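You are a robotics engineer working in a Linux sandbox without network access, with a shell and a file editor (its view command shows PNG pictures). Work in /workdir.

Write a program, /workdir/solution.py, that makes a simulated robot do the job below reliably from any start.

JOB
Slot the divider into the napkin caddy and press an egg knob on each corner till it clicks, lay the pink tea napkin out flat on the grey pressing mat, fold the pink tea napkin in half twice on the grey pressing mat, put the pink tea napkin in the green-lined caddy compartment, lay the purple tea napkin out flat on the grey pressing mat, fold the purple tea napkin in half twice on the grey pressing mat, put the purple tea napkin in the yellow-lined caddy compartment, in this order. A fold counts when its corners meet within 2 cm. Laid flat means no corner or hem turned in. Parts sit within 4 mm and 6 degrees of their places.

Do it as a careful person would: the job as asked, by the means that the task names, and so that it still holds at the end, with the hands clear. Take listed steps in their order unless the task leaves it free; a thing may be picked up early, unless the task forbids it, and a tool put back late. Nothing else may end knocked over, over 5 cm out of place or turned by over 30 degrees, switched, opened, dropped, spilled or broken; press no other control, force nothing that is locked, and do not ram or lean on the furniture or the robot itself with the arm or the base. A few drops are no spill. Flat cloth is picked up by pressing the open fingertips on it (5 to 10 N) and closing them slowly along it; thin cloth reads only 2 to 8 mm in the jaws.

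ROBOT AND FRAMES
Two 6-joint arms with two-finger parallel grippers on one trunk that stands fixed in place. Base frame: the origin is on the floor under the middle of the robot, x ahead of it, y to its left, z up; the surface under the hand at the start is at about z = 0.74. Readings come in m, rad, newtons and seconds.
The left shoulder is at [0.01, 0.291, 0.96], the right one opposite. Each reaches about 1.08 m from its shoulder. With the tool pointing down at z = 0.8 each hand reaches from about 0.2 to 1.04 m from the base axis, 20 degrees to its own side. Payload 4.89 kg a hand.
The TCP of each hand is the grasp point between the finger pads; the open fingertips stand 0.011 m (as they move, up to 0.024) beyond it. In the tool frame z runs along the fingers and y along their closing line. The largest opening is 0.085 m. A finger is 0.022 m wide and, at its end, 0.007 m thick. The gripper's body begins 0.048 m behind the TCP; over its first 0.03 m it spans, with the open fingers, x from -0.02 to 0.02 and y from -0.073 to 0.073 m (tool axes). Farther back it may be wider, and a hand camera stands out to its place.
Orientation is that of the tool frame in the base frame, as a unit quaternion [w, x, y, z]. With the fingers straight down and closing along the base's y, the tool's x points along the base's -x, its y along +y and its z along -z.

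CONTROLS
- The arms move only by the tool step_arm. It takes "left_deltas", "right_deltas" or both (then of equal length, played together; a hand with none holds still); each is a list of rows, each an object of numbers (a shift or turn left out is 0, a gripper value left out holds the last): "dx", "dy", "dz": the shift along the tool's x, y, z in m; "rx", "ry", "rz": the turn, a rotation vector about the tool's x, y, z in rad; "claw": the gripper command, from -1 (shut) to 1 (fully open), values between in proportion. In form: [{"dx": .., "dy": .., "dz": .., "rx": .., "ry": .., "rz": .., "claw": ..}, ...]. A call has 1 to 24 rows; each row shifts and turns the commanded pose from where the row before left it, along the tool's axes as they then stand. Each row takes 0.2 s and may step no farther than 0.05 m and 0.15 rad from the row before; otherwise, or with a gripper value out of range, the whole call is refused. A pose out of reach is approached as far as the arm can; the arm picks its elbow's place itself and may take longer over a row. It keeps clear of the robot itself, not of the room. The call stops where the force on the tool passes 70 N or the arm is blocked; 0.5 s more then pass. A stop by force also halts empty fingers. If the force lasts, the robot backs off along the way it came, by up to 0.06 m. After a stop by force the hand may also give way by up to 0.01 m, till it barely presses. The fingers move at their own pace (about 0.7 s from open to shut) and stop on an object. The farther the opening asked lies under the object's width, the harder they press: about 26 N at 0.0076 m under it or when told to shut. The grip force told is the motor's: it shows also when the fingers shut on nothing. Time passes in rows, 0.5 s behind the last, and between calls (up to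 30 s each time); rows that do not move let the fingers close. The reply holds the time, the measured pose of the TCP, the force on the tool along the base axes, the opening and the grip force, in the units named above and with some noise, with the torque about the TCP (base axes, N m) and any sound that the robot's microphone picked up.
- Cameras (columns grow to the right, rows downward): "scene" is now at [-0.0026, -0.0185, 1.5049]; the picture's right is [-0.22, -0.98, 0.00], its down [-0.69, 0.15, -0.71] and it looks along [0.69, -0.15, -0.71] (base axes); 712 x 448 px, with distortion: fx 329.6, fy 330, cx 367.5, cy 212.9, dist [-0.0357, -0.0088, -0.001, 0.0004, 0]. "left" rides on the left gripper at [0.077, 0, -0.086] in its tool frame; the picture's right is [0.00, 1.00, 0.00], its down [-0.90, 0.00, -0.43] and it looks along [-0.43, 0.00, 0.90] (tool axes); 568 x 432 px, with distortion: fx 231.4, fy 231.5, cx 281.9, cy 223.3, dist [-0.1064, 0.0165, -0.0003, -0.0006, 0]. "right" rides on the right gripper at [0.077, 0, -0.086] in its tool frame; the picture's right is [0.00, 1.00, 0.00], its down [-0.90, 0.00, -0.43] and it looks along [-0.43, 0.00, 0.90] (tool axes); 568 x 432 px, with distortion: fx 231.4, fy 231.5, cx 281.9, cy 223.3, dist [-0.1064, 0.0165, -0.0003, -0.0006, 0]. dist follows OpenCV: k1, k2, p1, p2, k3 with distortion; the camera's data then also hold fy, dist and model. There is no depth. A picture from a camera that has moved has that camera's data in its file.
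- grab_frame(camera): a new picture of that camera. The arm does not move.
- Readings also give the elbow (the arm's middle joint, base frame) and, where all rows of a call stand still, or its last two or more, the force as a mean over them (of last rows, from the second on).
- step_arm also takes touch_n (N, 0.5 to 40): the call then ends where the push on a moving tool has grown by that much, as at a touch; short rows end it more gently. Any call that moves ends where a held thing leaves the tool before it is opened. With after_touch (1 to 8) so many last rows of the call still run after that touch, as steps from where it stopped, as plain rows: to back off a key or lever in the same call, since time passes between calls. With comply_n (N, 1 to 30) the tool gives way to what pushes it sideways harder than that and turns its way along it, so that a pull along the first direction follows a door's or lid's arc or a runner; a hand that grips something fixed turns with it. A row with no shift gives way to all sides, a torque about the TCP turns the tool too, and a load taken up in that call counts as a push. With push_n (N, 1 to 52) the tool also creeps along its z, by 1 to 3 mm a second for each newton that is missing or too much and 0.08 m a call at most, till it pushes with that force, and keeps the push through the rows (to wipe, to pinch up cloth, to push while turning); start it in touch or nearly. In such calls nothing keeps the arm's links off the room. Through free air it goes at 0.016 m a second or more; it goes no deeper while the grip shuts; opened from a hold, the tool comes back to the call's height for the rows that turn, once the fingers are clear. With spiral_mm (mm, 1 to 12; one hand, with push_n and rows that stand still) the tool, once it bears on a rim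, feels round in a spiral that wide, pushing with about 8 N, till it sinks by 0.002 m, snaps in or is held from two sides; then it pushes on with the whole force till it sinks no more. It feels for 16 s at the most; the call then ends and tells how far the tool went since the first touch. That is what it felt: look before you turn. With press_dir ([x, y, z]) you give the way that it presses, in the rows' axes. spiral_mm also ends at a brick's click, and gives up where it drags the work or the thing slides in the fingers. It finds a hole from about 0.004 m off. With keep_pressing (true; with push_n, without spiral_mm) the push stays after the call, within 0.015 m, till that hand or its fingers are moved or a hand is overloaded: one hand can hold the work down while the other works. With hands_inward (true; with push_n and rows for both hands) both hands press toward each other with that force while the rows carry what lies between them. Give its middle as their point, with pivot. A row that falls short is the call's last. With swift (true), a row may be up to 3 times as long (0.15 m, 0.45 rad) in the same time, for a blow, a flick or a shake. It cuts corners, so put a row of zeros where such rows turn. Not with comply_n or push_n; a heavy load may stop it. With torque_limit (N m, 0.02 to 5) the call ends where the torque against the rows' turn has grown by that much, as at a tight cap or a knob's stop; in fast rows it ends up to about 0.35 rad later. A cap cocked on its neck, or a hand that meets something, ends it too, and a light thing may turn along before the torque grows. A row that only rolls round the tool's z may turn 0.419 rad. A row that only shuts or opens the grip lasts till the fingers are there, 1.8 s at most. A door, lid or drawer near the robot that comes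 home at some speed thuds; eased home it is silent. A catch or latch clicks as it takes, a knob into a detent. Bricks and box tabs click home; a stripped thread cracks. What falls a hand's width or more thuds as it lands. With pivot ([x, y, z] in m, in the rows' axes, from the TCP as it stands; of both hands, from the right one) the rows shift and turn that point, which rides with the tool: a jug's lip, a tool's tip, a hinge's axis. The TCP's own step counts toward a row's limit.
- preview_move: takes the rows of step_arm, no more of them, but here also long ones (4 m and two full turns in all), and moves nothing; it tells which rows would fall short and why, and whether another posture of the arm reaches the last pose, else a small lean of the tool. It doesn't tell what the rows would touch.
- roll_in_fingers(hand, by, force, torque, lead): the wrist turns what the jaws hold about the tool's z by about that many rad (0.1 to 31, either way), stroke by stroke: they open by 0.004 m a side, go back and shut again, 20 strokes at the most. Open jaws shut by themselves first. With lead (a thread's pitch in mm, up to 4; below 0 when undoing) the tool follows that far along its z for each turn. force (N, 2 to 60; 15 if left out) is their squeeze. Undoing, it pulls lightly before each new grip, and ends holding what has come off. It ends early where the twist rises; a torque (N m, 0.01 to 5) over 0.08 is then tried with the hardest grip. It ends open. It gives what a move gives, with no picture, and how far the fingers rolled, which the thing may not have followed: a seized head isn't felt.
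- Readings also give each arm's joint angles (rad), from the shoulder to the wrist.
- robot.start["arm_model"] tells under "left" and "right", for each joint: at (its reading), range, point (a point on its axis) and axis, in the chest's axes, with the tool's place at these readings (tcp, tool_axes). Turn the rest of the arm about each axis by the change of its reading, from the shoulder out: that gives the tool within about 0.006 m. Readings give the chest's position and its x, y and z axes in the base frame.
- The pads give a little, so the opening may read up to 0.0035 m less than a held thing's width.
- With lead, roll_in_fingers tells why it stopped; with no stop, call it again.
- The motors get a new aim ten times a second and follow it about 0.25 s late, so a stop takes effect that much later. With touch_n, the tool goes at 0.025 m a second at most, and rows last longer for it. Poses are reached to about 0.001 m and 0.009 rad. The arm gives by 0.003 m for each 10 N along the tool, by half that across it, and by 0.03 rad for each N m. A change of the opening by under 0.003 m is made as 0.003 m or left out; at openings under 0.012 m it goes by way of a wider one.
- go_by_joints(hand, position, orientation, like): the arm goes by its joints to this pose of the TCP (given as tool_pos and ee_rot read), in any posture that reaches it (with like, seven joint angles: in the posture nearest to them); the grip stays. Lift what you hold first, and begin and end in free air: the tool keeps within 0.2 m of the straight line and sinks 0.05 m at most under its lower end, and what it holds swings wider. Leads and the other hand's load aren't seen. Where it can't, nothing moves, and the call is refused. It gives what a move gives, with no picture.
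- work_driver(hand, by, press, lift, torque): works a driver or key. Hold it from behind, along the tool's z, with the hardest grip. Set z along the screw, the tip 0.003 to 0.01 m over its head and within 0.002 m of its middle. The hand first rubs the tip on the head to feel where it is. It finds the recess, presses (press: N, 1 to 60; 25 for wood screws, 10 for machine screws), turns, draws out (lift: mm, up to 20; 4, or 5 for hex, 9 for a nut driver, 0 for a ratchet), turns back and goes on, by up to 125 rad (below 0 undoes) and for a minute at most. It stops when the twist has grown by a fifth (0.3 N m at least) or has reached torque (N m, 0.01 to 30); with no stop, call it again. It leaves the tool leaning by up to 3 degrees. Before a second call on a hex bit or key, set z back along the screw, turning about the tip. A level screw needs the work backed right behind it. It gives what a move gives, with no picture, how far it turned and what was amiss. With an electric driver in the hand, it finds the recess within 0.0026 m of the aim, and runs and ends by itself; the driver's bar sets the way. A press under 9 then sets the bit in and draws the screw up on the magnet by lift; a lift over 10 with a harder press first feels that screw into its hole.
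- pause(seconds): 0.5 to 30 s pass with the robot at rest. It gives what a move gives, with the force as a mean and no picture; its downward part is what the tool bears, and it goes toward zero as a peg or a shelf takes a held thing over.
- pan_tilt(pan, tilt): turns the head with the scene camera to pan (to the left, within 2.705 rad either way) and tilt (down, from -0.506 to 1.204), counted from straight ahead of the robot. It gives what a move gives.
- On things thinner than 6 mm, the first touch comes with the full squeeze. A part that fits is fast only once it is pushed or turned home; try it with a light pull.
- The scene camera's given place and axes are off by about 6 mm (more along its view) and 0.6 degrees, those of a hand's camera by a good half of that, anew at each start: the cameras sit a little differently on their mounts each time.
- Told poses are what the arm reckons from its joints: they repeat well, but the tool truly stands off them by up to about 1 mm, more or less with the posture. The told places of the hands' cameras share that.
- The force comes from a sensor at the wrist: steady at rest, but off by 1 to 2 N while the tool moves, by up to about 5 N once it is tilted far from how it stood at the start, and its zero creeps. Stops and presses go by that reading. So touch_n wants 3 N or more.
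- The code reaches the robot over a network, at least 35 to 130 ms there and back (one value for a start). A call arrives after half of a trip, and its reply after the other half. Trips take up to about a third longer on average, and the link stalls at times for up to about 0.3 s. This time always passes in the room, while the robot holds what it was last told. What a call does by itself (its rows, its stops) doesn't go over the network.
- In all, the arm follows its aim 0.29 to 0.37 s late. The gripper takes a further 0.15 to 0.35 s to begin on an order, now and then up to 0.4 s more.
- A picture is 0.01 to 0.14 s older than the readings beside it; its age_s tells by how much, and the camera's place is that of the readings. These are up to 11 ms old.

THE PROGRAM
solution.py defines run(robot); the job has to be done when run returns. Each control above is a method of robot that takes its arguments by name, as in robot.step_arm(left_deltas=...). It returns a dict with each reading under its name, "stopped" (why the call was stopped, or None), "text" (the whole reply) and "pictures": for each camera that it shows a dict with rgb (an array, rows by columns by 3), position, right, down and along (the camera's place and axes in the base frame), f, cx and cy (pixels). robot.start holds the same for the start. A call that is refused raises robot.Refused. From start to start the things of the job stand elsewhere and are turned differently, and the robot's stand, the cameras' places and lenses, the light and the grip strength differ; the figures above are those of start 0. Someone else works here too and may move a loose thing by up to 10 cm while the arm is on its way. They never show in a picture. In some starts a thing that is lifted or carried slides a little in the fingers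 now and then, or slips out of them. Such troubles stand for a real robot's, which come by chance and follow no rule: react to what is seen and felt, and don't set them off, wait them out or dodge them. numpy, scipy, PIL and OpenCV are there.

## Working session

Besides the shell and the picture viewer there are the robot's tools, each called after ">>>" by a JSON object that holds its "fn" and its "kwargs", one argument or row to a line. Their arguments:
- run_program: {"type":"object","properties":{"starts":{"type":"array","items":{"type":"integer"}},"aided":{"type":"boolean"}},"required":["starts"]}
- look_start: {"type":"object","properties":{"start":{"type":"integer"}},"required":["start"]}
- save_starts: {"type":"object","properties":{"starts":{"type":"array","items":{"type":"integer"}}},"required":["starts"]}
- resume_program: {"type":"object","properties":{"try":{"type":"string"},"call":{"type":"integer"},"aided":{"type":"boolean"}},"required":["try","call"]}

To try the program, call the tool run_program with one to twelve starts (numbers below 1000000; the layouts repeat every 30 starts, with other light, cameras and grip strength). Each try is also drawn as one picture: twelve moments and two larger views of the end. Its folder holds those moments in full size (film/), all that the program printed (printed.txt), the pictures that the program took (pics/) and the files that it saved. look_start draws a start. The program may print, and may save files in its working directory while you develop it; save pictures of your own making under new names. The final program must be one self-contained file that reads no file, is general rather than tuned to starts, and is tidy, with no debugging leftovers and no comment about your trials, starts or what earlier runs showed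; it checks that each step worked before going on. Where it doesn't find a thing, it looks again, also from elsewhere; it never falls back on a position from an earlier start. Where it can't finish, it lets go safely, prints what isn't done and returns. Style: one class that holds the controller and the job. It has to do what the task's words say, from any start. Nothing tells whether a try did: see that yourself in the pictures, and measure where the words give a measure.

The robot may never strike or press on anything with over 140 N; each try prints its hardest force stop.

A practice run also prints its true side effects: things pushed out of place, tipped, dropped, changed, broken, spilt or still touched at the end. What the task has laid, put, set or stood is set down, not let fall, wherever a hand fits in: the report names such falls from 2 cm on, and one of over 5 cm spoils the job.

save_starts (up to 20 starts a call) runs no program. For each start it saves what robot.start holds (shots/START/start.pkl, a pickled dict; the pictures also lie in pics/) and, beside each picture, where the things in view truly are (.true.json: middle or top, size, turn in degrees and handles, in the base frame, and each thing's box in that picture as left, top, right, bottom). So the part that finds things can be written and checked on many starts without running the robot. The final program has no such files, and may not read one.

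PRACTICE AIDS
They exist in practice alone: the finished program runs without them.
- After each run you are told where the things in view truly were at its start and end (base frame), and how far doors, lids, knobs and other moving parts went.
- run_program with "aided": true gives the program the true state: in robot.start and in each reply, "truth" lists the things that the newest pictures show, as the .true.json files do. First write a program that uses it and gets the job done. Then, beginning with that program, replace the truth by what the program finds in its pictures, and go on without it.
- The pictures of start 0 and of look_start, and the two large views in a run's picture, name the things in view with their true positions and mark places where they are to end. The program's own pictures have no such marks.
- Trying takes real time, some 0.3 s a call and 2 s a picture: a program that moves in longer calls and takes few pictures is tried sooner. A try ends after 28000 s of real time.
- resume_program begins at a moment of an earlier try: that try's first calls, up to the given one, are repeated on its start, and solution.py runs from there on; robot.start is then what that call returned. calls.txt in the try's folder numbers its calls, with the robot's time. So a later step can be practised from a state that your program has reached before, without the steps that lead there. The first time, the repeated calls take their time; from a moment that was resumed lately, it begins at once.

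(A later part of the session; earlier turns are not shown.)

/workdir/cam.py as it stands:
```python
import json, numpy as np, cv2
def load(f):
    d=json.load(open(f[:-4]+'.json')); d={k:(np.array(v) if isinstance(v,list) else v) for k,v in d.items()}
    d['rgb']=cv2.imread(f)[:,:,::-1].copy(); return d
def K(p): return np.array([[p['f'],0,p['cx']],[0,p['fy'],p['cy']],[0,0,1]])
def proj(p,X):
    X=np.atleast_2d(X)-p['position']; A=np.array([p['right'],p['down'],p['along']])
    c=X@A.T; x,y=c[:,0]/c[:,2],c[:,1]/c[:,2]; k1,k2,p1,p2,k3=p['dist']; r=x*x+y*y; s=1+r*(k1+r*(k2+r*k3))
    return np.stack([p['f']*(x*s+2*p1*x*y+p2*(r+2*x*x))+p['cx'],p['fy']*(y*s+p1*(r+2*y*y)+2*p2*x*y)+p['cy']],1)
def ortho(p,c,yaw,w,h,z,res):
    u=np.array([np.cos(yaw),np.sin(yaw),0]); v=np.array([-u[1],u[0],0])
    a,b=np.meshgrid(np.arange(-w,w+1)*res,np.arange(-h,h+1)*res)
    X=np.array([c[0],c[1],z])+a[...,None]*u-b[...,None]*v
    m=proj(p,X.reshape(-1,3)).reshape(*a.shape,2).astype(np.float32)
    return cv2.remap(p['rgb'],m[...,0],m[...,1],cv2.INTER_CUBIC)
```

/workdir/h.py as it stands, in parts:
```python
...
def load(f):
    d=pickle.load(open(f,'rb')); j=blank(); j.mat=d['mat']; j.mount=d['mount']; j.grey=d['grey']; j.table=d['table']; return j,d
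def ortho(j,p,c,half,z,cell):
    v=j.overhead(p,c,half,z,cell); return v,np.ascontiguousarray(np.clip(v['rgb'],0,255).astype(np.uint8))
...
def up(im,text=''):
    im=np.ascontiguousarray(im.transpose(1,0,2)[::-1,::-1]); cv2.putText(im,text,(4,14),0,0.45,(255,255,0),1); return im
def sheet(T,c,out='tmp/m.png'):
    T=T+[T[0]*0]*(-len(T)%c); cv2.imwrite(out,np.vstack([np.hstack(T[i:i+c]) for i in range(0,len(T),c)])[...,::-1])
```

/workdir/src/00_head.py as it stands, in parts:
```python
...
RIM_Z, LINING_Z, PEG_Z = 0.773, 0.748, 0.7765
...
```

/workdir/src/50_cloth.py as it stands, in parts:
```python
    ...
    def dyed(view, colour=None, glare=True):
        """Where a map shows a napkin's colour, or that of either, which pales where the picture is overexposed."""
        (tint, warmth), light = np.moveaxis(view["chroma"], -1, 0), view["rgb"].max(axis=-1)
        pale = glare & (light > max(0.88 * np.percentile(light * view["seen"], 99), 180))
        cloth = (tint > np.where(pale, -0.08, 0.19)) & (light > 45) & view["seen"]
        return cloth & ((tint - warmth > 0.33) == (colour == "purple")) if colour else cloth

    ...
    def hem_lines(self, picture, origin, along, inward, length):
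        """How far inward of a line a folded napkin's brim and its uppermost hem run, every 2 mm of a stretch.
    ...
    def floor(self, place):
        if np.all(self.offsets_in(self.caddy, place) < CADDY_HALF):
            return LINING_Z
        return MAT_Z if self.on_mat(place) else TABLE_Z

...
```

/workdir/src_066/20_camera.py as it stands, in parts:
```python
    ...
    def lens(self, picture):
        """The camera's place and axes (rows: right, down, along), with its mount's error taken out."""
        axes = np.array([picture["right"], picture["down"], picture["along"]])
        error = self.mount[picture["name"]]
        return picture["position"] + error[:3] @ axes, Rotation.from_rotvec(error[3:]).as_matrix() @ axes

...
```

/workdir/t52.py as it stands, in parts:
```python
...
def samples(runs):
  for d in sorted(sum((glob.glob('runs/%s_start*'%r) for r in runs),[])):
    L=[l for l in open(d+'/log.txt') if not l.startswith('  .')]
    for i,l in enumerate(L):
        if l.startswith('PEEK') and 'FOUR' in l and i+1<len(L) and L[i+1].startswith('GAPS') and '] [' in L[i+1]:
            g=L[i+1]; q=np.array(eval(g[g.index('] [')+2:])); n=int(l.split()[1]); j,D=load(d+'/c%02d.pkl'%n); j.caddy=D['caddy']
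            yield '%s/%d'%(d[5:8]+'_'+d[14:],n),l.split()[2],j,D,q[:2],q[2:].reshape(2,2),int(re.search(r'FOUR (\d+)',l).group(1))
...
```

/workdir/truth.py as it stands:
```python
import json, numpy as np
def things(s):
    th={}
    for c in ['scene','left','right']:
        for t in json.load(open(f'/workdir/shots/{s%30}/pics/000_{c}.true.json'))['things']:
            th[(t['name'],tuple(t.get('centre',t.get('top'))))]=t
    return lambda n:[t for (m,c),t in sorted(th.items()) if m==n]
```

```bash
cd /workdir && cat src/60_flatten.py
```

```text
    # ----------------------------------------------------------- flattening

    @staticmethod
    def spread(outline):
        """The outline's area as a share of the whole napkin's."""
        return cv2.contourArea(outline.astype(np.float32)) / NAPKIN ** 2

    def quadrangle(self, outline):
        """The four points, anticlockwise, at which the outline's sides would meet."""
        centre, half, bearing = self.box(outline)
        boxed = self.placed(np.array([*centre, bearing]), half * SQUARE[::-1])
        corners = []
        for index, corner in enumerate(boxed):
            lines = []
            for neighbour, other in (boxed[[index - 1, index - 3]], boxed[[index - 3, index - 1]]):
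                along, inward = ((outline - corner) @ self.unit(point - corner) for point in (neighbour, other))
                side = outline[(along > 0.035) & (along < 0.11) & (inward < 0.05)]
                if len(side) < 20:
                    return boxed
                line = cv2.fitLine(side.astype(np.float32), cv2.DIST_L1, 0, 1e-4, 1e-3)[:, 0]
                lines.append(np.append(self.across(line[:2]), self.across(line[:2]) @ line[2:]))
            corners.append(np.linalg.lstsq(np.array(lines)[:, :2], np.array(lines)[:, 2], rcond=None)[0])
        return np.array(corners)

    def flaws(self, outline):
        """Where the brim of a spread napkin falls short of its square, as (depth, point, normal), the worst first."""
        corners, flaws, worst = self.quadrangle(outline), [], []
        ways = [self.unit(corners[k + 1] - corners[k] + corners[k - 2] - corners[k - 1]) for k in (0, 1)]
        for axes in (np.array(ways), np.array(ways[::-1])):
            along, aside = np.linalg.solve(axes.T, outline.T)
            stations = np.linspace(*np.percentile(aside, [12, 88]) + [0.014, -0.014], 24)
            threads = [along[np.abs(aside - station) < 0.003] for station in stations]
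            ends = np.array([(-thread.min(), thread.max()) for thread in threads])
            short = np.percentile(ends, 75, axis=0) - ends + 0.003 * np.array([-1, 1]) * axes[0, 0]
            for station, end, index in zip(stations, ends, short.argmax(axis=1)):
                sign = 2 * index - 1
                flaws.append((NAPKIN - end.sum(), [sign * end[index], station] @ axes, sign * axes[0]))
        for corner in corners:
            diagonal = self.unit(corner - corners.mean(axis=0))
            depth = np.min((corner - outline) @ diagonal)
            (worst if depth > 0.012 else flaws).append((depth, corner - depth * diagonal, diagonal))
        for flaw in sorted(flaws, key=lambda flaw: -flaw[0]):
            if flaw[0] > 0.007 and all(np.linalg.norm(flaw[1] - other[1]) > 0.045 for other in worst):
                worst.append(flaw)
        return sorted(worst, key=lambda flaw: -flaw[0])

    def comb(self, depth, point, normal):
        """Pin the cloth with one finger and wipe outward with the other, which turns a hem or corner out."""
        depth = min(depth, 0.028)
        stroke = Stroke(LEAST_OPENING, 2 * depth + 0.028, -depth - 0.026, -0.0005, 7.0)
        grips = self.lone_grip(point, normal, stroke)
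        if grips:
            self.work_jaws(grips, stroke)

    def hem_runs(self, outline):
        """Fairly straight stretches of the outline as (worth, start, end, whole). A whole hem is long and has
        square corners; else those at a square corner or at the tail, which hung lowest, are the best."""
        kept, runs = self.vertices(outline), []
        for skip in (1, 2, 3):
            for ends in zip(kept, np.roll(kept, -skip)):
                start, end = outline[list(ends)]
                length, normal = np.linalg.norm(end - start), -self.across(self.unit(end - start))
                if not 0.085 < length < 0.32:
                    continue
                offsets = (np.roll(outline, -ends[0], axis=0)[:(ends[1] - ends[0]) % len(outline)] - start) @ normal
                hollow, bulge = -np.percentile(offsets, 20), offsets.max()
                squares = sum(abs(self.inner_angle(outline, index) - np.pi / 2) < 0.4 for index in ends)
                at_tail = min(start[0], end[0]) < outline[:, 0].min() + 0.025
                crooked = 2 * max(hollow, 0) + bulge
                likely = squares == 2 or (squares and self.spread(outline) > 0.4)
                if likely and length > 0.24 and hollow < 0.014 and bulge < 0.01 + 0.011 * squares:
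                    just_held = normal[0] > 0.8
                    runs.append((0.0 if just_held else 0.3 + length + 0.05 * squares - crooked, start, end, True))
                elif bulge < 0.012 and (normal[0] < -0.4 or at_tail):
                    worth = min(length, 0.17) + 0.05 * at_tail - 0.08 * normal[0] + 0.03 * squares - crooked
                    runs.append((worth, start, end, False))
        return runs

    def hem_plans(self, outline, stroke, flaws=()):
        """Two-handed ways to lay the napkin anew, the most promising first, as (grips, stroke, track). A plough takes
        all that lies at the brim, a pinch farther in only the uppermost layer. Flaws are ironed out best by trailing."""
        plans, depth = [], 0.04 * (stroke.anchor is None)
        flawed = self.unit(sum((flaw[0] * flaw[2] for flaw in flaws), np.zeros(2)))
        for worth, start, end, whole in self.hem_runs(outline):
            along = self.unit(end - start)
            normal, inset = -self.across(along), np.clip((np.linalg.norm(end - start) - 0.09) / 3, 0.013, 0.022)
            first, second = (self.brim(outline, point, normal) - depth * normal
                             for point in (start + inset * along, end - inset * along))
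            for points, facing, cost in (((second, first), 0.0, 0.0), ((first, second), np.pi, 0.04 * whole)):
                turn = self.wrap(facing - self.bearing(normal))
                length, ahead = (NAPKIN - 0.02, 0.105) if whole else (0.39, 0.14)
                track = partial(self.drag_track, turn=turn, length=length, x=self.mat[0] + ahead, y=self.mat[1])
                if abs(turn) < 1.85:
                    plans.append((worth - cost - 0.01 * max(turn, 0) - 0.035 * flawed @ normal, points, normal, track))
        for _, points, normal, track in sorted(plans, key=lambda plan: -plan[0]):
            grips = self.pair_grips(points, normal, stroke, track)
            if grips:
                yield grips, stroke, track

    def lone_plans(self, point, normal, stroke):
        """The way to lay the napkin with one hand that takes it at a point, if one can."""
        grips = self.lone_grip(point, normal, stroke)
        for hand in grips or ():
            y = self.mat[1] + np.clip(SIDE[hand] * 0.1 - self.mat[1], -0.06, 0.06)
            yield grips, stroke, partial(self.drag_track, turn=0.0, length=0.39, x=self.mat[0] + 0.19, y=y)

    def tip_plans(self, outline, laid):
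        """One-handed ways, beside the outline's tips: the tail first if it was laid, else the farthest out."""
        def worth(index):
            stands_out = np.linalg.norm(outline[index] - outline.mean(axis=0))
            return -outline[index, 0] if laid else stands_out - 0.03 * self.inner_angle(outline, index)

        for index in sorted(self.vertices(outline), key=worth, reverse=True):
            for way in (1, -1):
                behind, point, ahead = np.take(outline, index + 35 * way + np.array([-15, 0, 15]), axis=0, mode="wrap")
                normal = -self.across(self.unit(ahead - behind))
                yield from self.lone_plans(self.brim(outline, point, normal), normal, HEAP_PLOUGH)

    def heap_plans(self, outline):
        """One-handed ways that need no room at the brim: a pinch well inside the outline."""
        contour = outline.astype(np.float32)
        spots = np.linspace(outline.mean(axis=0), outline[::40], 4, endpoint=False).reshape(-1, 2)
        for spot in sorted(spots, key=lambda spot: -cv2.pointPolygonTest(contour, spot.tolist(), True)):
            yield from self.lone_plans(spot, None, PINCH)

    def lay_plans(self, outline, stalls, flaws):
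        """All ways to lay the napkin anew, the best first; they change with the number of lays that gained nothing."""
        centre = outline.mean(axis=0)
        if self.floor(centre) == LINING_Z:
            return self.heap_plans(outline)
        laid = self.on_mat(centre)
        stroke = (HEM_PLOUGH, HEM_PLOUGH, PINCH, HEM_PLOUGH, None)[stalls] if laid else None
        return chain(self.hem_plans(outline, stroke, flaws) if stroke else (),
                     self.tip_plans(outline, laid), self.heap_plans(outline))

    def flatten(self, colour, near=None):
        """Lay the napkin out again and again, each time by the best hem that shows, and comb out what stays
        turned in; returns its flat outline. One that was handled before is near a known place and may be doubled."""
        best, stalls = (0.0, 0) if near is None else (1.0, 1)
        missed, combed, combings = [], 0, 0
        for _ in range(32):
            outline = self.see_napkin(colour, near)
            near, spread, flaws = outline.mean(axis=0), self.spread(outline), []
            if spread > 0.88 and self.on_mat(outline):
                flaws = self.flaws(outline)
                allowed = 0.007 if not combed else 0.010 if combings < 6 else 0.012
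                if spread > 0.95 and all(flaw[0] < allowed for flaw in flaws):
                    return outline
                deep = [flaw[0] for flaw in flaws if flaw[0] > 0.012]
                if combed < 3 and spread > 0.94 and len(deep) < 4 and max(deep, default=0) < 0.045:
                    for flaw in flaws[:4]:
                        self.comb(*flaw)
                    combed, combings = combed + 1, combings + 1
                    continue
            if not missed:
                stalls = 0 if spread > min(best + 0.05, 0.85) else min(stalls + 1, 4)
            self.park()
            for grips, stroke, track in self.lay_plans(outline, stalls, flaws):
                place = np.mean([grip[0] for grip in grips.values()], axis=0)
                if sum(np.linalg.norm(place - other) < 0.025 for other in missed) < 2:
                    break
            else:
                break
            if self.drag(grips, stroke, track):
                near, missed, combed = self.mat[:2], [], 0
                best = max(best, spread) if len(grips) > 1 else 0.0
            else:
                missed.append(place)
        raise self.Stuck(f"the {colour} napkin does not lie flat")
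```

```bash
cd /workdir && cat > t62.py <<'EOF'
from t52 import *
T=[]
for name,st,j,D,corner,ways,F in samples(['058','066']):
    if name in ('066_111/33','066_111/34','066_111/35','066_104/16','058_99/57','066_106/14'):
        v,im=ortho(j,D['pic'],corner+.035*ways.sum(0),.06,j.floor(corner+.03*ways.sum(0))+.003,.0003)
        g=im.astype(float); m=j.dyed(v); mu=np.median(g[m],0); im=np.clip((g-mu)*2.5+150,0,255).astype(np.uint8)
        for inward,along in (ways,ways[::-1]):
            b,u=j.hem_lines(D['pic'],corner+.02*along,along,inward,.056)
            print(name,np.round(1000*b[::9]),np.round(1000*u[::9]),mu)
        T.append(up(im,name))
sheet(T,3)
EOF
python3 t62.py; cat src/20_camera.py | grep -n "def viewpoint" -A28
```

```text
058_99/57 [3. 2. 1. 2.] [5. 6. 7. 7.] [205. 130. 143.]
058_99/57 [1. 1. 2. 2.] [3. 3. 3. 3.] [205. 130. 143.]
066_104/16 [-1. -1. -0.  0.] [-0.  1.  1.  2.] [156.  92.  98.]
066_104/16 [1. 1. 1. 2.] [7. 7. 7. 7.] [156.  92.  98.]
066_106/14 [3. 3. 2. 3.] [ 7.  7.  9. 10.] [137.  80.  78.]
066_106/14 [2. 2. 2. 2.] [4. 4. 5. 4.] [137.  80.  78.]
066_111/33 [ 2.  3.  0. -0.] [nan nan nan nan] [153. 111. 142.]
066_111/33 [1. 1. 1. 1.] [2. 2. 2. 2.] [153. 111. 142.]
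066_111/34 [ 2.  4. -0. -1.] [nan nan nan nan] [153. 111. 144.]
066_111/34 [1. 1. 1. 1.] [2. 2. 2. 2.] [153. 111. 144.]
066_111/35 [ 1.  3. -1. -1.] [nan nan nan nan] [174. 127. 159.]
066_111/35 [1. 1. 1. 1.] [2. 1. 2. 2.] [174. 127. 159.]
9:    def viewpoint(self, hand, target, height, yaw):
10-        """A pose from which the hand's camera sees a point clear of the fingers."""
11-        for back in np.arange(0.0, 0.5, 0.01):
12-            offset = back * self.heading(self.outward(hand, target))
13-            lean = np.arctan2(offset @ self.heading(yaw), height) - 0.14
14-            lens = np.append(np.asarray(target[:2]) - offset, MAT_Z + height)
15-            pose = np.array([*(lens - self.rotation(yaw, lean).apply(HAND_CAMERA)), yaw, lean, 0.0])
16-            if self.reachable(hand, pose):
17-                break
18-        return pose
19-
20-    def look(self, hand, target, height, yaw):
21-        empty = self.reading[hand + "_gripper_force"] < 1.0
22-        self.travel({hand: self.viewpoint(hand, target, height, yaw)}, JAW if empty else None, 0.86)
23-        return self.shoot(hand)
24-
25-    def lens(self, picture):
26-        """The camera's place and axes (rows: right, down, along), with its mount's error taken out."""
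27-        axes = np.array([picture["right"], picture["down"], picture["along"]])
28-        error = self.mount[picture["name"]]
29-        return picture["position"] + error[:3] @ axes, Rotation.from_rotvec(error[3:]).as_matrix() @ axes
30-
31-    def project(self, picture, points):
32-        """Pixels of points in the base frame; those outside the lens's field get (-1, -1)."""
33-        position, axes = self.lens(picture)
34-        local = (np.asarray(points) - position) @ axes.T
35-        x, y = (local[..., i] / np.maximum(local[..., 2], 1e-3) for i in (0, 1))
36-        k1, k2, p1, p2, k3 = picture["dist"]
37-        r2 = x * x + y * y
```

View /workdir/tmp/m.png

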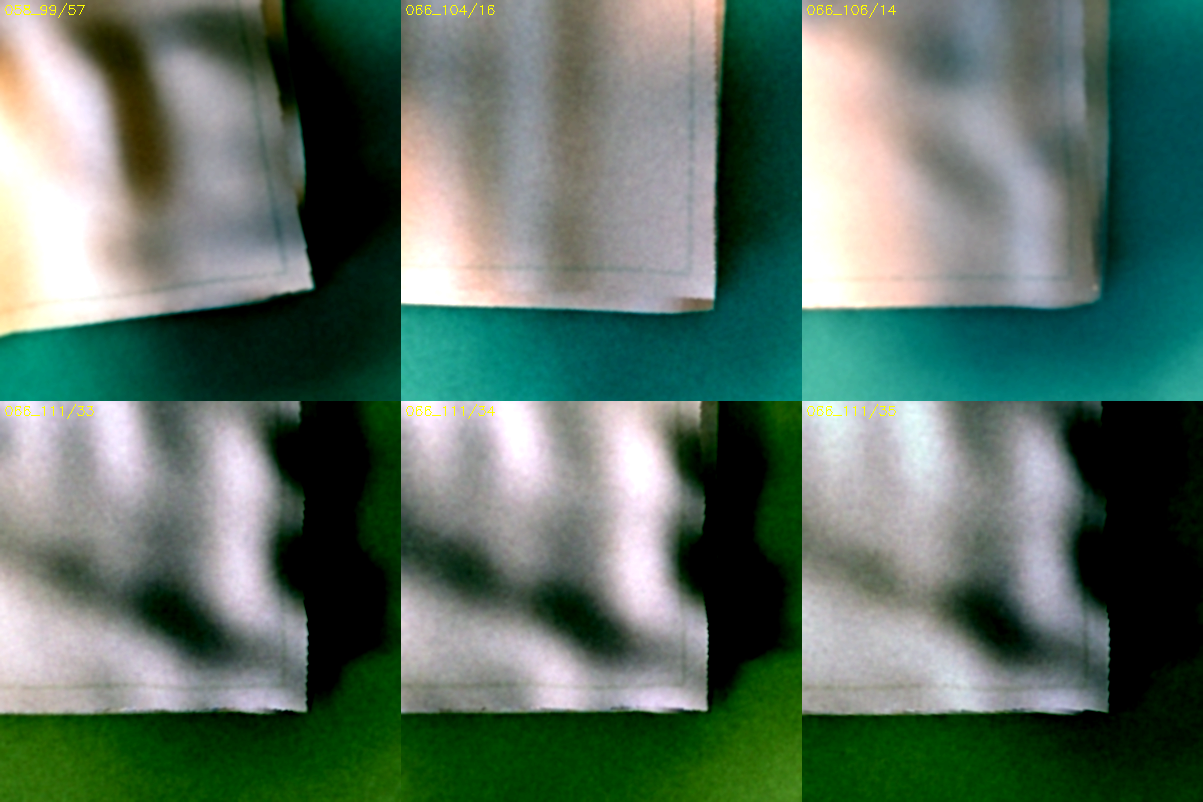

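```bash
cd /workdir && cat > t63.py <<'EOF'
from h import *
def upper(j,p,corner,ways,start,length):
    hems=np.array([j.hem_lines(p,corner+start*along,along,inward,length)[1] for inward,along in (ways,ways[::-1])])
    if np.isnan(hems).any(): return np.full(2,np.nan)
    return corner+np.polyfit(start-.004+.002*np.arange(hems.shape[1]),hems.T,1)[1]@ways
for f in sorted(glob.glob('runs/066_start*/s*.pkl')):
    j,D=load(f); j.caddy=D['caddy']; C=np.array(D['nap']['own_corners']); F=1000*np.linalg.norm(C[:,None]-C,axis=2).max(); c=D['corner']; w=D['ways']; out=[]
    for st,ln in ((.02,.056),(.012,.04),(.01,.03)):
        P=[D['pic'][0],D['pic'][2]]; U=[upper(j,p,c,w,st,ln) for p in P]; L=[j.lens(p)[0] for p in P]
        s=[(l[:2]-u)/(l[2]-LINING_Z-.002) for l,u in zip(L,U)]; d=s[0]-s[1]
        out.append(1000*(.002-(U[0]-U[1])@d/(d@d)))
    print(f[14:17],'F%d'%F,np.round(1000*(C[:,2]-LINING_Z)),np.round(out,1),np.round(d,2))
EOF
python3 t63.py
```

```text
103 F11 [9. 7. 1. 8.] [6.8 6.9 5.4] [0.06 0.09]
104 F12 [ 5.  1. 11.  5.] [11.2 10.6 17.3] [-0.04  0.08]
105 F24 [13. 10.  9.  1.] [21.4  6.1 14.2] [-0.08  0.07]
105 F21 [ 2.  4. 16.  1.] [12.9 -3.2 -4.5] [-0.06  0.08]
106 F20 [4. 1. 1. 4.] [10.8 15.2 14. ] [-0.07  0.09]
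109 F28 [ 1.  0. 20.  6.] [22.9 19.7 19.7] [-0.07  0.1 ]
109 F26 [18.  9.  1. 11.] [12.3 11.5  9.8] [-0.06  0.11]
111 F11 [ 3.  1. 11.  4.] [ 7.5  5.2 58.1] [-0.08  0.12]
112 F13 [1. 8. 3. 2.] [15.2  2.4 13.2] [-0.09  0.07]
```

```bash
cd /workdir && cat src/10_motion.py | sed -n 1,330p | grep -v '^\s*$' | sed -n 20,260p; sed -n 1,8p src/20_camera.py; grep -n "def sample" -A22 src/20_camera.py; grep -n "def chroma" -A8 src/20_camera.py
```

```text
    @staticmethod
    def posed(place, z, yaw, lean=0.0, roll=0.0):
        return np.array([place[0], place[1], z, yaw, lean, roll])
    @staticmethod
    def raised(pose, dz):
        return pose + [0, 0, dz, 0, 0, 0]
    def placed(self, frame, points):
        """Points given in a frame (x, y, yaw) on the table, in the base frame."""
        points = np.array(points, float)
        along = self.heading(frame[2])
        points[..., :2] = frame[:2] + points[..., :1] * along + points[..., 1:2] * self.across(along)
        return points
    def offsets_in(self, frame, place):
        """How far a place lies from a frame's middle along either of its axes."""
        return np.abs(self.placed(frame * [0, 0, -1], np.asarray(place)[..., :2] - frame[:2]))
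    def outward(self, hand, point):
        """Bearing of the arm's plane when the hand stands over a point."""
        offset = np.asarray(point[:2]) - [SHOULDER[0], SIDE[hand] * SHOULDER[1]]
        return self.bearing(offset) + SIDE[hand] * np.arcsin(min(ARM_OFFSET / np.linalg.norm(offset), 1.0))
    def skeleton(self, hand, pose):
        """Where the camera, the flange and the wrist's three joints are in a pose."""
        rotation = self.rotation(*pose[3:])
        camera, flange, wrist = pose[:3] + rotation.apply([HAND_CAMERA, [0, 0, -FLANGE], [0, 0, -TOOL_LENGTH]])
        normal = np.append(self.across(self.heading(self.outward(hand, wrist))), 0.0)
        bend = wrist - WRIST_LINK * self.unit(np.cross(flange - wrist, normal))
        return np.array([camera, flange, wrist, bend, bend + SIDE[hand] * ARM_OFFSET * normal])
    def reachable(self, hand, pose):
        """Whether the arm can take a pose and stays clear of the wall behind the table."""
        joints = self.skeleton(hand, pose)
        jaws = pose[0] + JAW / 2 * abs(np.sin(pose[3]))
        if self.table is not None and np.max(np.append(jaws, joints[:3, 0]) + WALL_GAPS) > self.table[:, 0].max():
            return False
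        span = np.linalg.norm(joints[-1] - np.array(SHOULDER) * [1, SIDE[hand], 1])
        return span < ARM_SPAN and abs(pose[3] - self.outward(hand, joints[2])) < 2.9
    def apart(self, poses):
        """Whether the two wrists keep clear of each other in these poses."""
        if len(poses) < 2:
            return True
        cores = []
        for hand, pose in poses.items():
            joints = self.skeleton(hand, pose)
            joints[1] = pose[:3] + (joints[1] - pose[:3]) * PALM / FLANGE
            cores.append(np.vstack([joints[:1], *np.linspace(joints[1:-1], joints[2:], 6)]))
        return np.linalg.norm(cores[0][:, None] - cores[1], axis=2).min() > WRIST_GAP
    def within_reach(self, hand, pose):
        """The pose, drawn toward the shoulder as far as it needs."""
        pose = np.array(pose, float)
        for _ in range(25):
            pose[3] = np.clip(pose[3], *(self.outward(hand, self.skeleton(hand, pose)[2]) + [-2.88, 2.88]))
            if self.reachable(hand, pose):
                break
            pose[:2] -= 0.01 * self.heading(self.outward(hand, pose))
        return pose
    # -------------------------------------------------------------- motion
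    def measured(self, hand):
        w, x, y, z = self.reading[hand + "_ee_rot"]
        return np.array(self.reading[hand + "_tool_pos"]), Rotation.from_quat([x, y, z, w])
    def height(self, hand):
        return self.reading[hand + "_tool_pos"][2]
    def opening(self, hand):
        return self.reading[hand + "_opening"]
    def resync(self, hand):
        """Take the commanded pose to be the measured one."""
        position, rotation = self.aim[hand] = self.measured(hand)
        closing, tool = rotation.apply([[0, 1.0, 0], [0, 0, 1.0]])
        yaw = self.bearing(closing) - np.pi / 2
        yaw = self.pose[hand][3] + self.wrap(yaw - self.pose[hand][3])
        roll = np.arcsin(closing[2])
        lean = np.arctan2(tool[:2] @ self.heading(yaw), -tool[2] / np.cos(roll))
        self.pose[hand] = np.array([*position, yaw, lean, roll])
    def move(self, paths, jaws=None, step=0.048, rest=0, **options):
        """Take each hand through its poses, in step with the other, with one opening of the jaws
        for all of them or one for each; True if all rows ran."""
        paths = {hand: np.vstack([self.pose[hand], path]) for hand, path in paths.items()}
        legs = np.array([np.diff(path, axis=0) for path in paths.values()])
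        counts = np.maximum(np.linalg.norm(legs[..., :3], axis=2) / step,
                            np.linalg.norm(legs[..., 3:], axis=2) / 0.135).max(axis=0)
        counts = np.maximum(np.ceil(counts - 1e-6), 1).astype(int)
        stations = {}
        for hand, path in paths.items():
            parts = [np.linspace(a, b, n + 1)[1:] for a, b, n in zip(path, path[1:], counts)]
            stations[hand] = np.vstack(parts + [path[-1]] * rest)
        counts[-1] += rest
        widths = np.repeat(np.broadcast_to(jaws, len(counts)), counts)
        for part in (slice(first, first + 24) for first in range(0, counts.sum(), 24)):
            if not self.play({hand: rows[part] for hand, rows in stations.items()}, widths[part], options):
                return False
        return True
    def rows(self, start, poses):
        """The rows that lead a tool from a position and rotation through poses."""
        rows = []
        for pose in poses:
            (position, rotation), start = start, (pose[:3], self.rotation(*pose[3:]))
            shift = rotation.inv().apply(pose[:3] - position)
            turn = (rotation.inv() * start[1]).as_rotvec()
            rows.append(dict(zip(("dx", "dy", "dz", "rx", "ry", "rz"), map(float, [*shift, *turn]))))
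        return rows
    def play(self, stations, widths, options):
        """One step_arm call with a row for each station."""
        deltas = {}
        grips = [{} if width is None else {"claw": float(np.clip(2 * width / JAW - 1, -1, 1))} for width in widths]
        for hand, poses in stations.items():
            deltas[hand + "_deltas"] = [dict(row, **grip) for row, grip in zip(self.rows(self.aim[hand], poses), grips)]
            self.pose[hand] = np.array(poses[-1])
            self.aim[hand] = (poses[-1][:3], self.rotation(*poses[-1][3:]))
        self.reading = self.robot.step_arm(**deltas, **options)
        self.heard.update(sound for sound in ("snap",) if sound in self.reading["text"])
        whole = not self.reading["stopped"] and "out of reach" not in self.reading["text"]
        for hand in stations:
            astray = np.linalg.norm(self.measured(hand)[0] - self.aim[hand][0]) > 0.004
            free = np.linalg.norm(self.reading[hand + "_ft_force"]) < 5.0
            if not whole or (astray and free):
                self.resync(hand)
        return whole
    def arrive(self, hand, pose, jaws=None):
        """Go to a pose and take out what the readings show to be left over."""
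        pose = np.array(pose, float)
        self.move({hand: [pose]}, jaws, rest=1)
        for _ in range(3):
            position, rotation = self.measured(hand)
            turn = (rotation.inv() * self.rotation(*pose[3:])).magnitude()
            if np.linalg.norm(position[:2] - pose[:2]) < 0.0005 and turn < 0.007:
                break
            self.aim[hand] = ((position + pose[:3]) / 2, rotation)
            self.move({hand: [pose]}, rest=1)
    def shifted(self, hand, dz):
        return self.raised(self.pose[hand], dz)
    def set_jaws(self, hands, width):
        self.move({hand: [self.pose[hand]] for hand in hands}, width)
    def routes(self, goals, clearance):
        """Ways to poses over a height that clears everything on the table. Two hands that are to
        work close together take their attitudes first and then close in."""
        apart = goals["left"][:2] - goals["right"][:2] if len(goals) > 1 else np.ones(2)
        paths = {}
        for hand, goal in goals.items():
            start, over = self.pose[hand].copy(), np.array(goal, float)
            start[2], over[2] = max(start[2], clearance), max(over[2], clearance)
            wide = over + SIDE[hand] * np.append(0.05 * self.unit(apart) + [0, 0.12], np.zeros(4))
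            stops = (start, wide, over) if np.linalg.norm(apart) < 0.35 else (start, over)
            paths[hand] = [self.within_reach(hand, stop) for stop in stops] + [goal]
        return paths
    def travel(self, goals, jaws=None, clearance=0.90):
        return self.move(self.routes(goals, clearance), jaws, rest=1)
    def parking(self, hand):
        return self.posed((0.46, SIDE[hand] * 0.56), 1.08, 0.0)
    def park(self, hands=HANDS):
        away = {hand: self.parking(hand) for hand in hands
                if np.linalg.norm(self.pose[hand] - self.parking(hand)) > 0.02}
        if away:
            self.travel(away)
    # ------------------------------------------------------------- cameras

    def shoot(self, camera):
        picture = dict(self.robot.grab_frame(camera=camera)["pictures"][camera], name=camera)
        if camera in HANDS:
            picture.update(jaws=self.opening(camera), tool=self.measured(camera))
        return picture

55:    def sample(self, picture, points):
56-        """The picture's colours at points of the base frame, and which of them are in view."""
57-        pixels = self.project(picture, points).astype(np.float32)
58-        u, v = pixels[..., 0], pixels[..., 1]
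59-        rows, columns = picture["rgb"].shape[:2]
60-        seen = (u > 1) & (u < columns - 2) & (v > 1) & (v < rows - 2)
61-        if picture["name"] in HANDS:
62-            aside, below = np.abs(u - picture["cx"]), v - picture["cy"]
63-            gap = 1700 * picture["jaws"] / 2 - 8
64-            seen &= (below < np.maximum(8, 0.75 * (aside - gap - 45))) | ((aside < gap) & (below < 120))
65-        return cv2.remap(picture["rgb"].astype(np.float32), u, v, cv2.INTER_LINEAR), seen
66-
67-    def chroma(self, picture, rgb):
68-        """Tint (green to magenta) and warmth (blue to orange), which shade leaves alone."""
69-        red, green, blue = np.moveaxis(np.log(rgb + 4.0), -1, 0)
70-        return np.stack([red + blue - 2 * green, red - blue], axis=-1) - self.grey[picture["name"]]
71-
72-    def overhead(self, picture, centre, half, z, cell):
73-        """The picture redrawn as a map of the level z: rows run along y, columns along x."""
74-        steps = np.arange(-round(half / cell), round(half / cell) + 1) * cell
75-        x, y = np.meshgrid(centre[0] + steps, centre[1] + steps)
76-        rgb, seen = self.sample(picture, np.stack([x, y, np.full_like(x, z)], axis=-1))
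77-        rgb = cv2.GaussianBlur(rgb, (0, 0), 0.8)
67:    def chroma(self, picture, rgb):
68-        """Tint (green to magenta) and warmth (blue to orange), which shade leaves alone."""
69-        red, green, blue = np.moveaxis(np.log(rgb + 4.0), -1, 0)
70-        return np.stack([red + blue - 2 * green, red - blue], axis=-1) - self.grey[picture["name"]]
71-
72-    def overhead(self, picture, centre, half, z, cell):
73-        """The picture redrawn as a map of the level z: rows run along y, columns along x."""
74-        steps = np.arange(-round(half / cell), round(half / cell) + 1) * cell
75-        x, y = np.meshgrid(centre[0] + steps, centre[1] + steps)
```

```bash
cd /workdir && grep -n "log(" -B3 -A3 src/40_assembly.py; grep -h "^CAL" runs/0{58,66}_start*/log.txt | sed "s/.*'mat': \[\([0-9.]\{5\}\)[0-9]*, \([-0-9.]\{6\}\).*/\1 \2/" | sort | tr '\n' ';'
```

```text
14-        The less of it shows brown, as under glare, the farther they are looked for."""
15-        along, aside = np.meshgrid(np.arange(-320, 321) * 0.0005, (-0.002, 0.0, 0.002))
16-        rgb, _ = self.sample(picture, self.placed(frame, np.stack([along, aside, np.full_like(along, z)], axis=-1)))
17:        tone = cv2.GaussianBlur(np.log(rgb.mean(axis=0) + 4), (1, 0), 0, sigmaY=2.0)
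18-        jumps = np.linalg.norm(np.gradient(tone, axis=0), axis=1)
19-        likely = 1 / (1 + (np.maximum(np.abs(along[0]) - max(DIVIDER_HALF - shown, 0.0), 0.0) / 0.008) ** 2)
20-        ends = [(jumps[first] * jumps[first + span] * likely[first + span // 2], first + span // 2)
--
61-        gains = {0.0: 0.0}
62-        for sign in (1, -1):
63-            points = np.stack([aside, sign * (DIVIDER_HALF + out), np.full_like(out, DIVIDER_Z + SLOT_RISE)], axis=-1)
64:            tone = np.log(self.sample(picture, self.placed(self.caddy, points))[0] + 4)
65-            gains.update(zip(sign * out[0], np.cumsum(np.linalg.norm(tone[1:] - tone[0], axis=-1).min(axis=0) - 0.35)))
66-        return max(gains, key=gains.get)
67-
--
73-                divider = np.append(self.placed(self.caddy, [0.0, self.overhang(picture)]), self.caddy[2] + np.pi / 2)
74-                divider = self.centred(picture, divider, DIVIDER_Z + SLOT_RISE)
75-                top = seat if home else self.feel_top(divider)
76:                log('in slots', divider - self.caddy, top - seat)
77-                if abs(top - seat) < 0.003 and np.linalg.norm(divider[:2] - self.caddy[:2]) < 0.003:
78-                    return
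79-            else:
80-                divider = self.locate_divider()
81-                top = DIVIDER_TOP if self.on_mat(divider) else self.feel_top(divider)
82:            log('divider', divider, top, 'caddy', self.caddy)
83-            home = top > DIVIDER_Z and self.carry_divider(divider, top)
84-        raise self.Stuck("the divider does not sit in its slots")
85-
--
246-        """Fetch an egg and press it on a peg; True if it clicked."""
247-        outline = centre, half, bearing = self.locate_egg()
248-        if self.lies(outline):
249:            log('lying', outline)
250-            self.stand_up(centre, bearing)
251-            return False
252-        swing, lean = self.peg_attitude(centre, self.pegs()[index])
--
259-            self.let_go("right", 0.046)
260-            return False
261-        peg, picture = self.sight_peg(index, swing)
262:        log('egg', centre, half, 'grip', grip, 'carried', self.held_egg(picture), 'peg', peg, peg - self.pegs()[index], swing, lean)
263-        if self.holds_egg() and abs(self.held_egg(picture)) > 5.0:
264-            self.travel({"right": self.raised(grasp, 0.02)}, clearance=0.84)
265-            self.move({"right": [self.shifted("right", -0.022)]}, touch_n=3.0)
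0.551 -0.157;0.552 -0.006;0.553 -0.058;0.553 -0.059;0.553 -0.108;0.601 -0.007;0.601 -0.058;0.601 -0.157;0.602 -0.108;0.602 -0.158;0.603 -0.007;0.604 -0.107;0.652 -0.107;0.652 0.0421;0.653 -0.007;0.653 -0.109;0.654 -0.107;0.702 0.0407;0.703 -0.057;0.703 -0.057;0.751 -0.157;0.752 -0.006;
```

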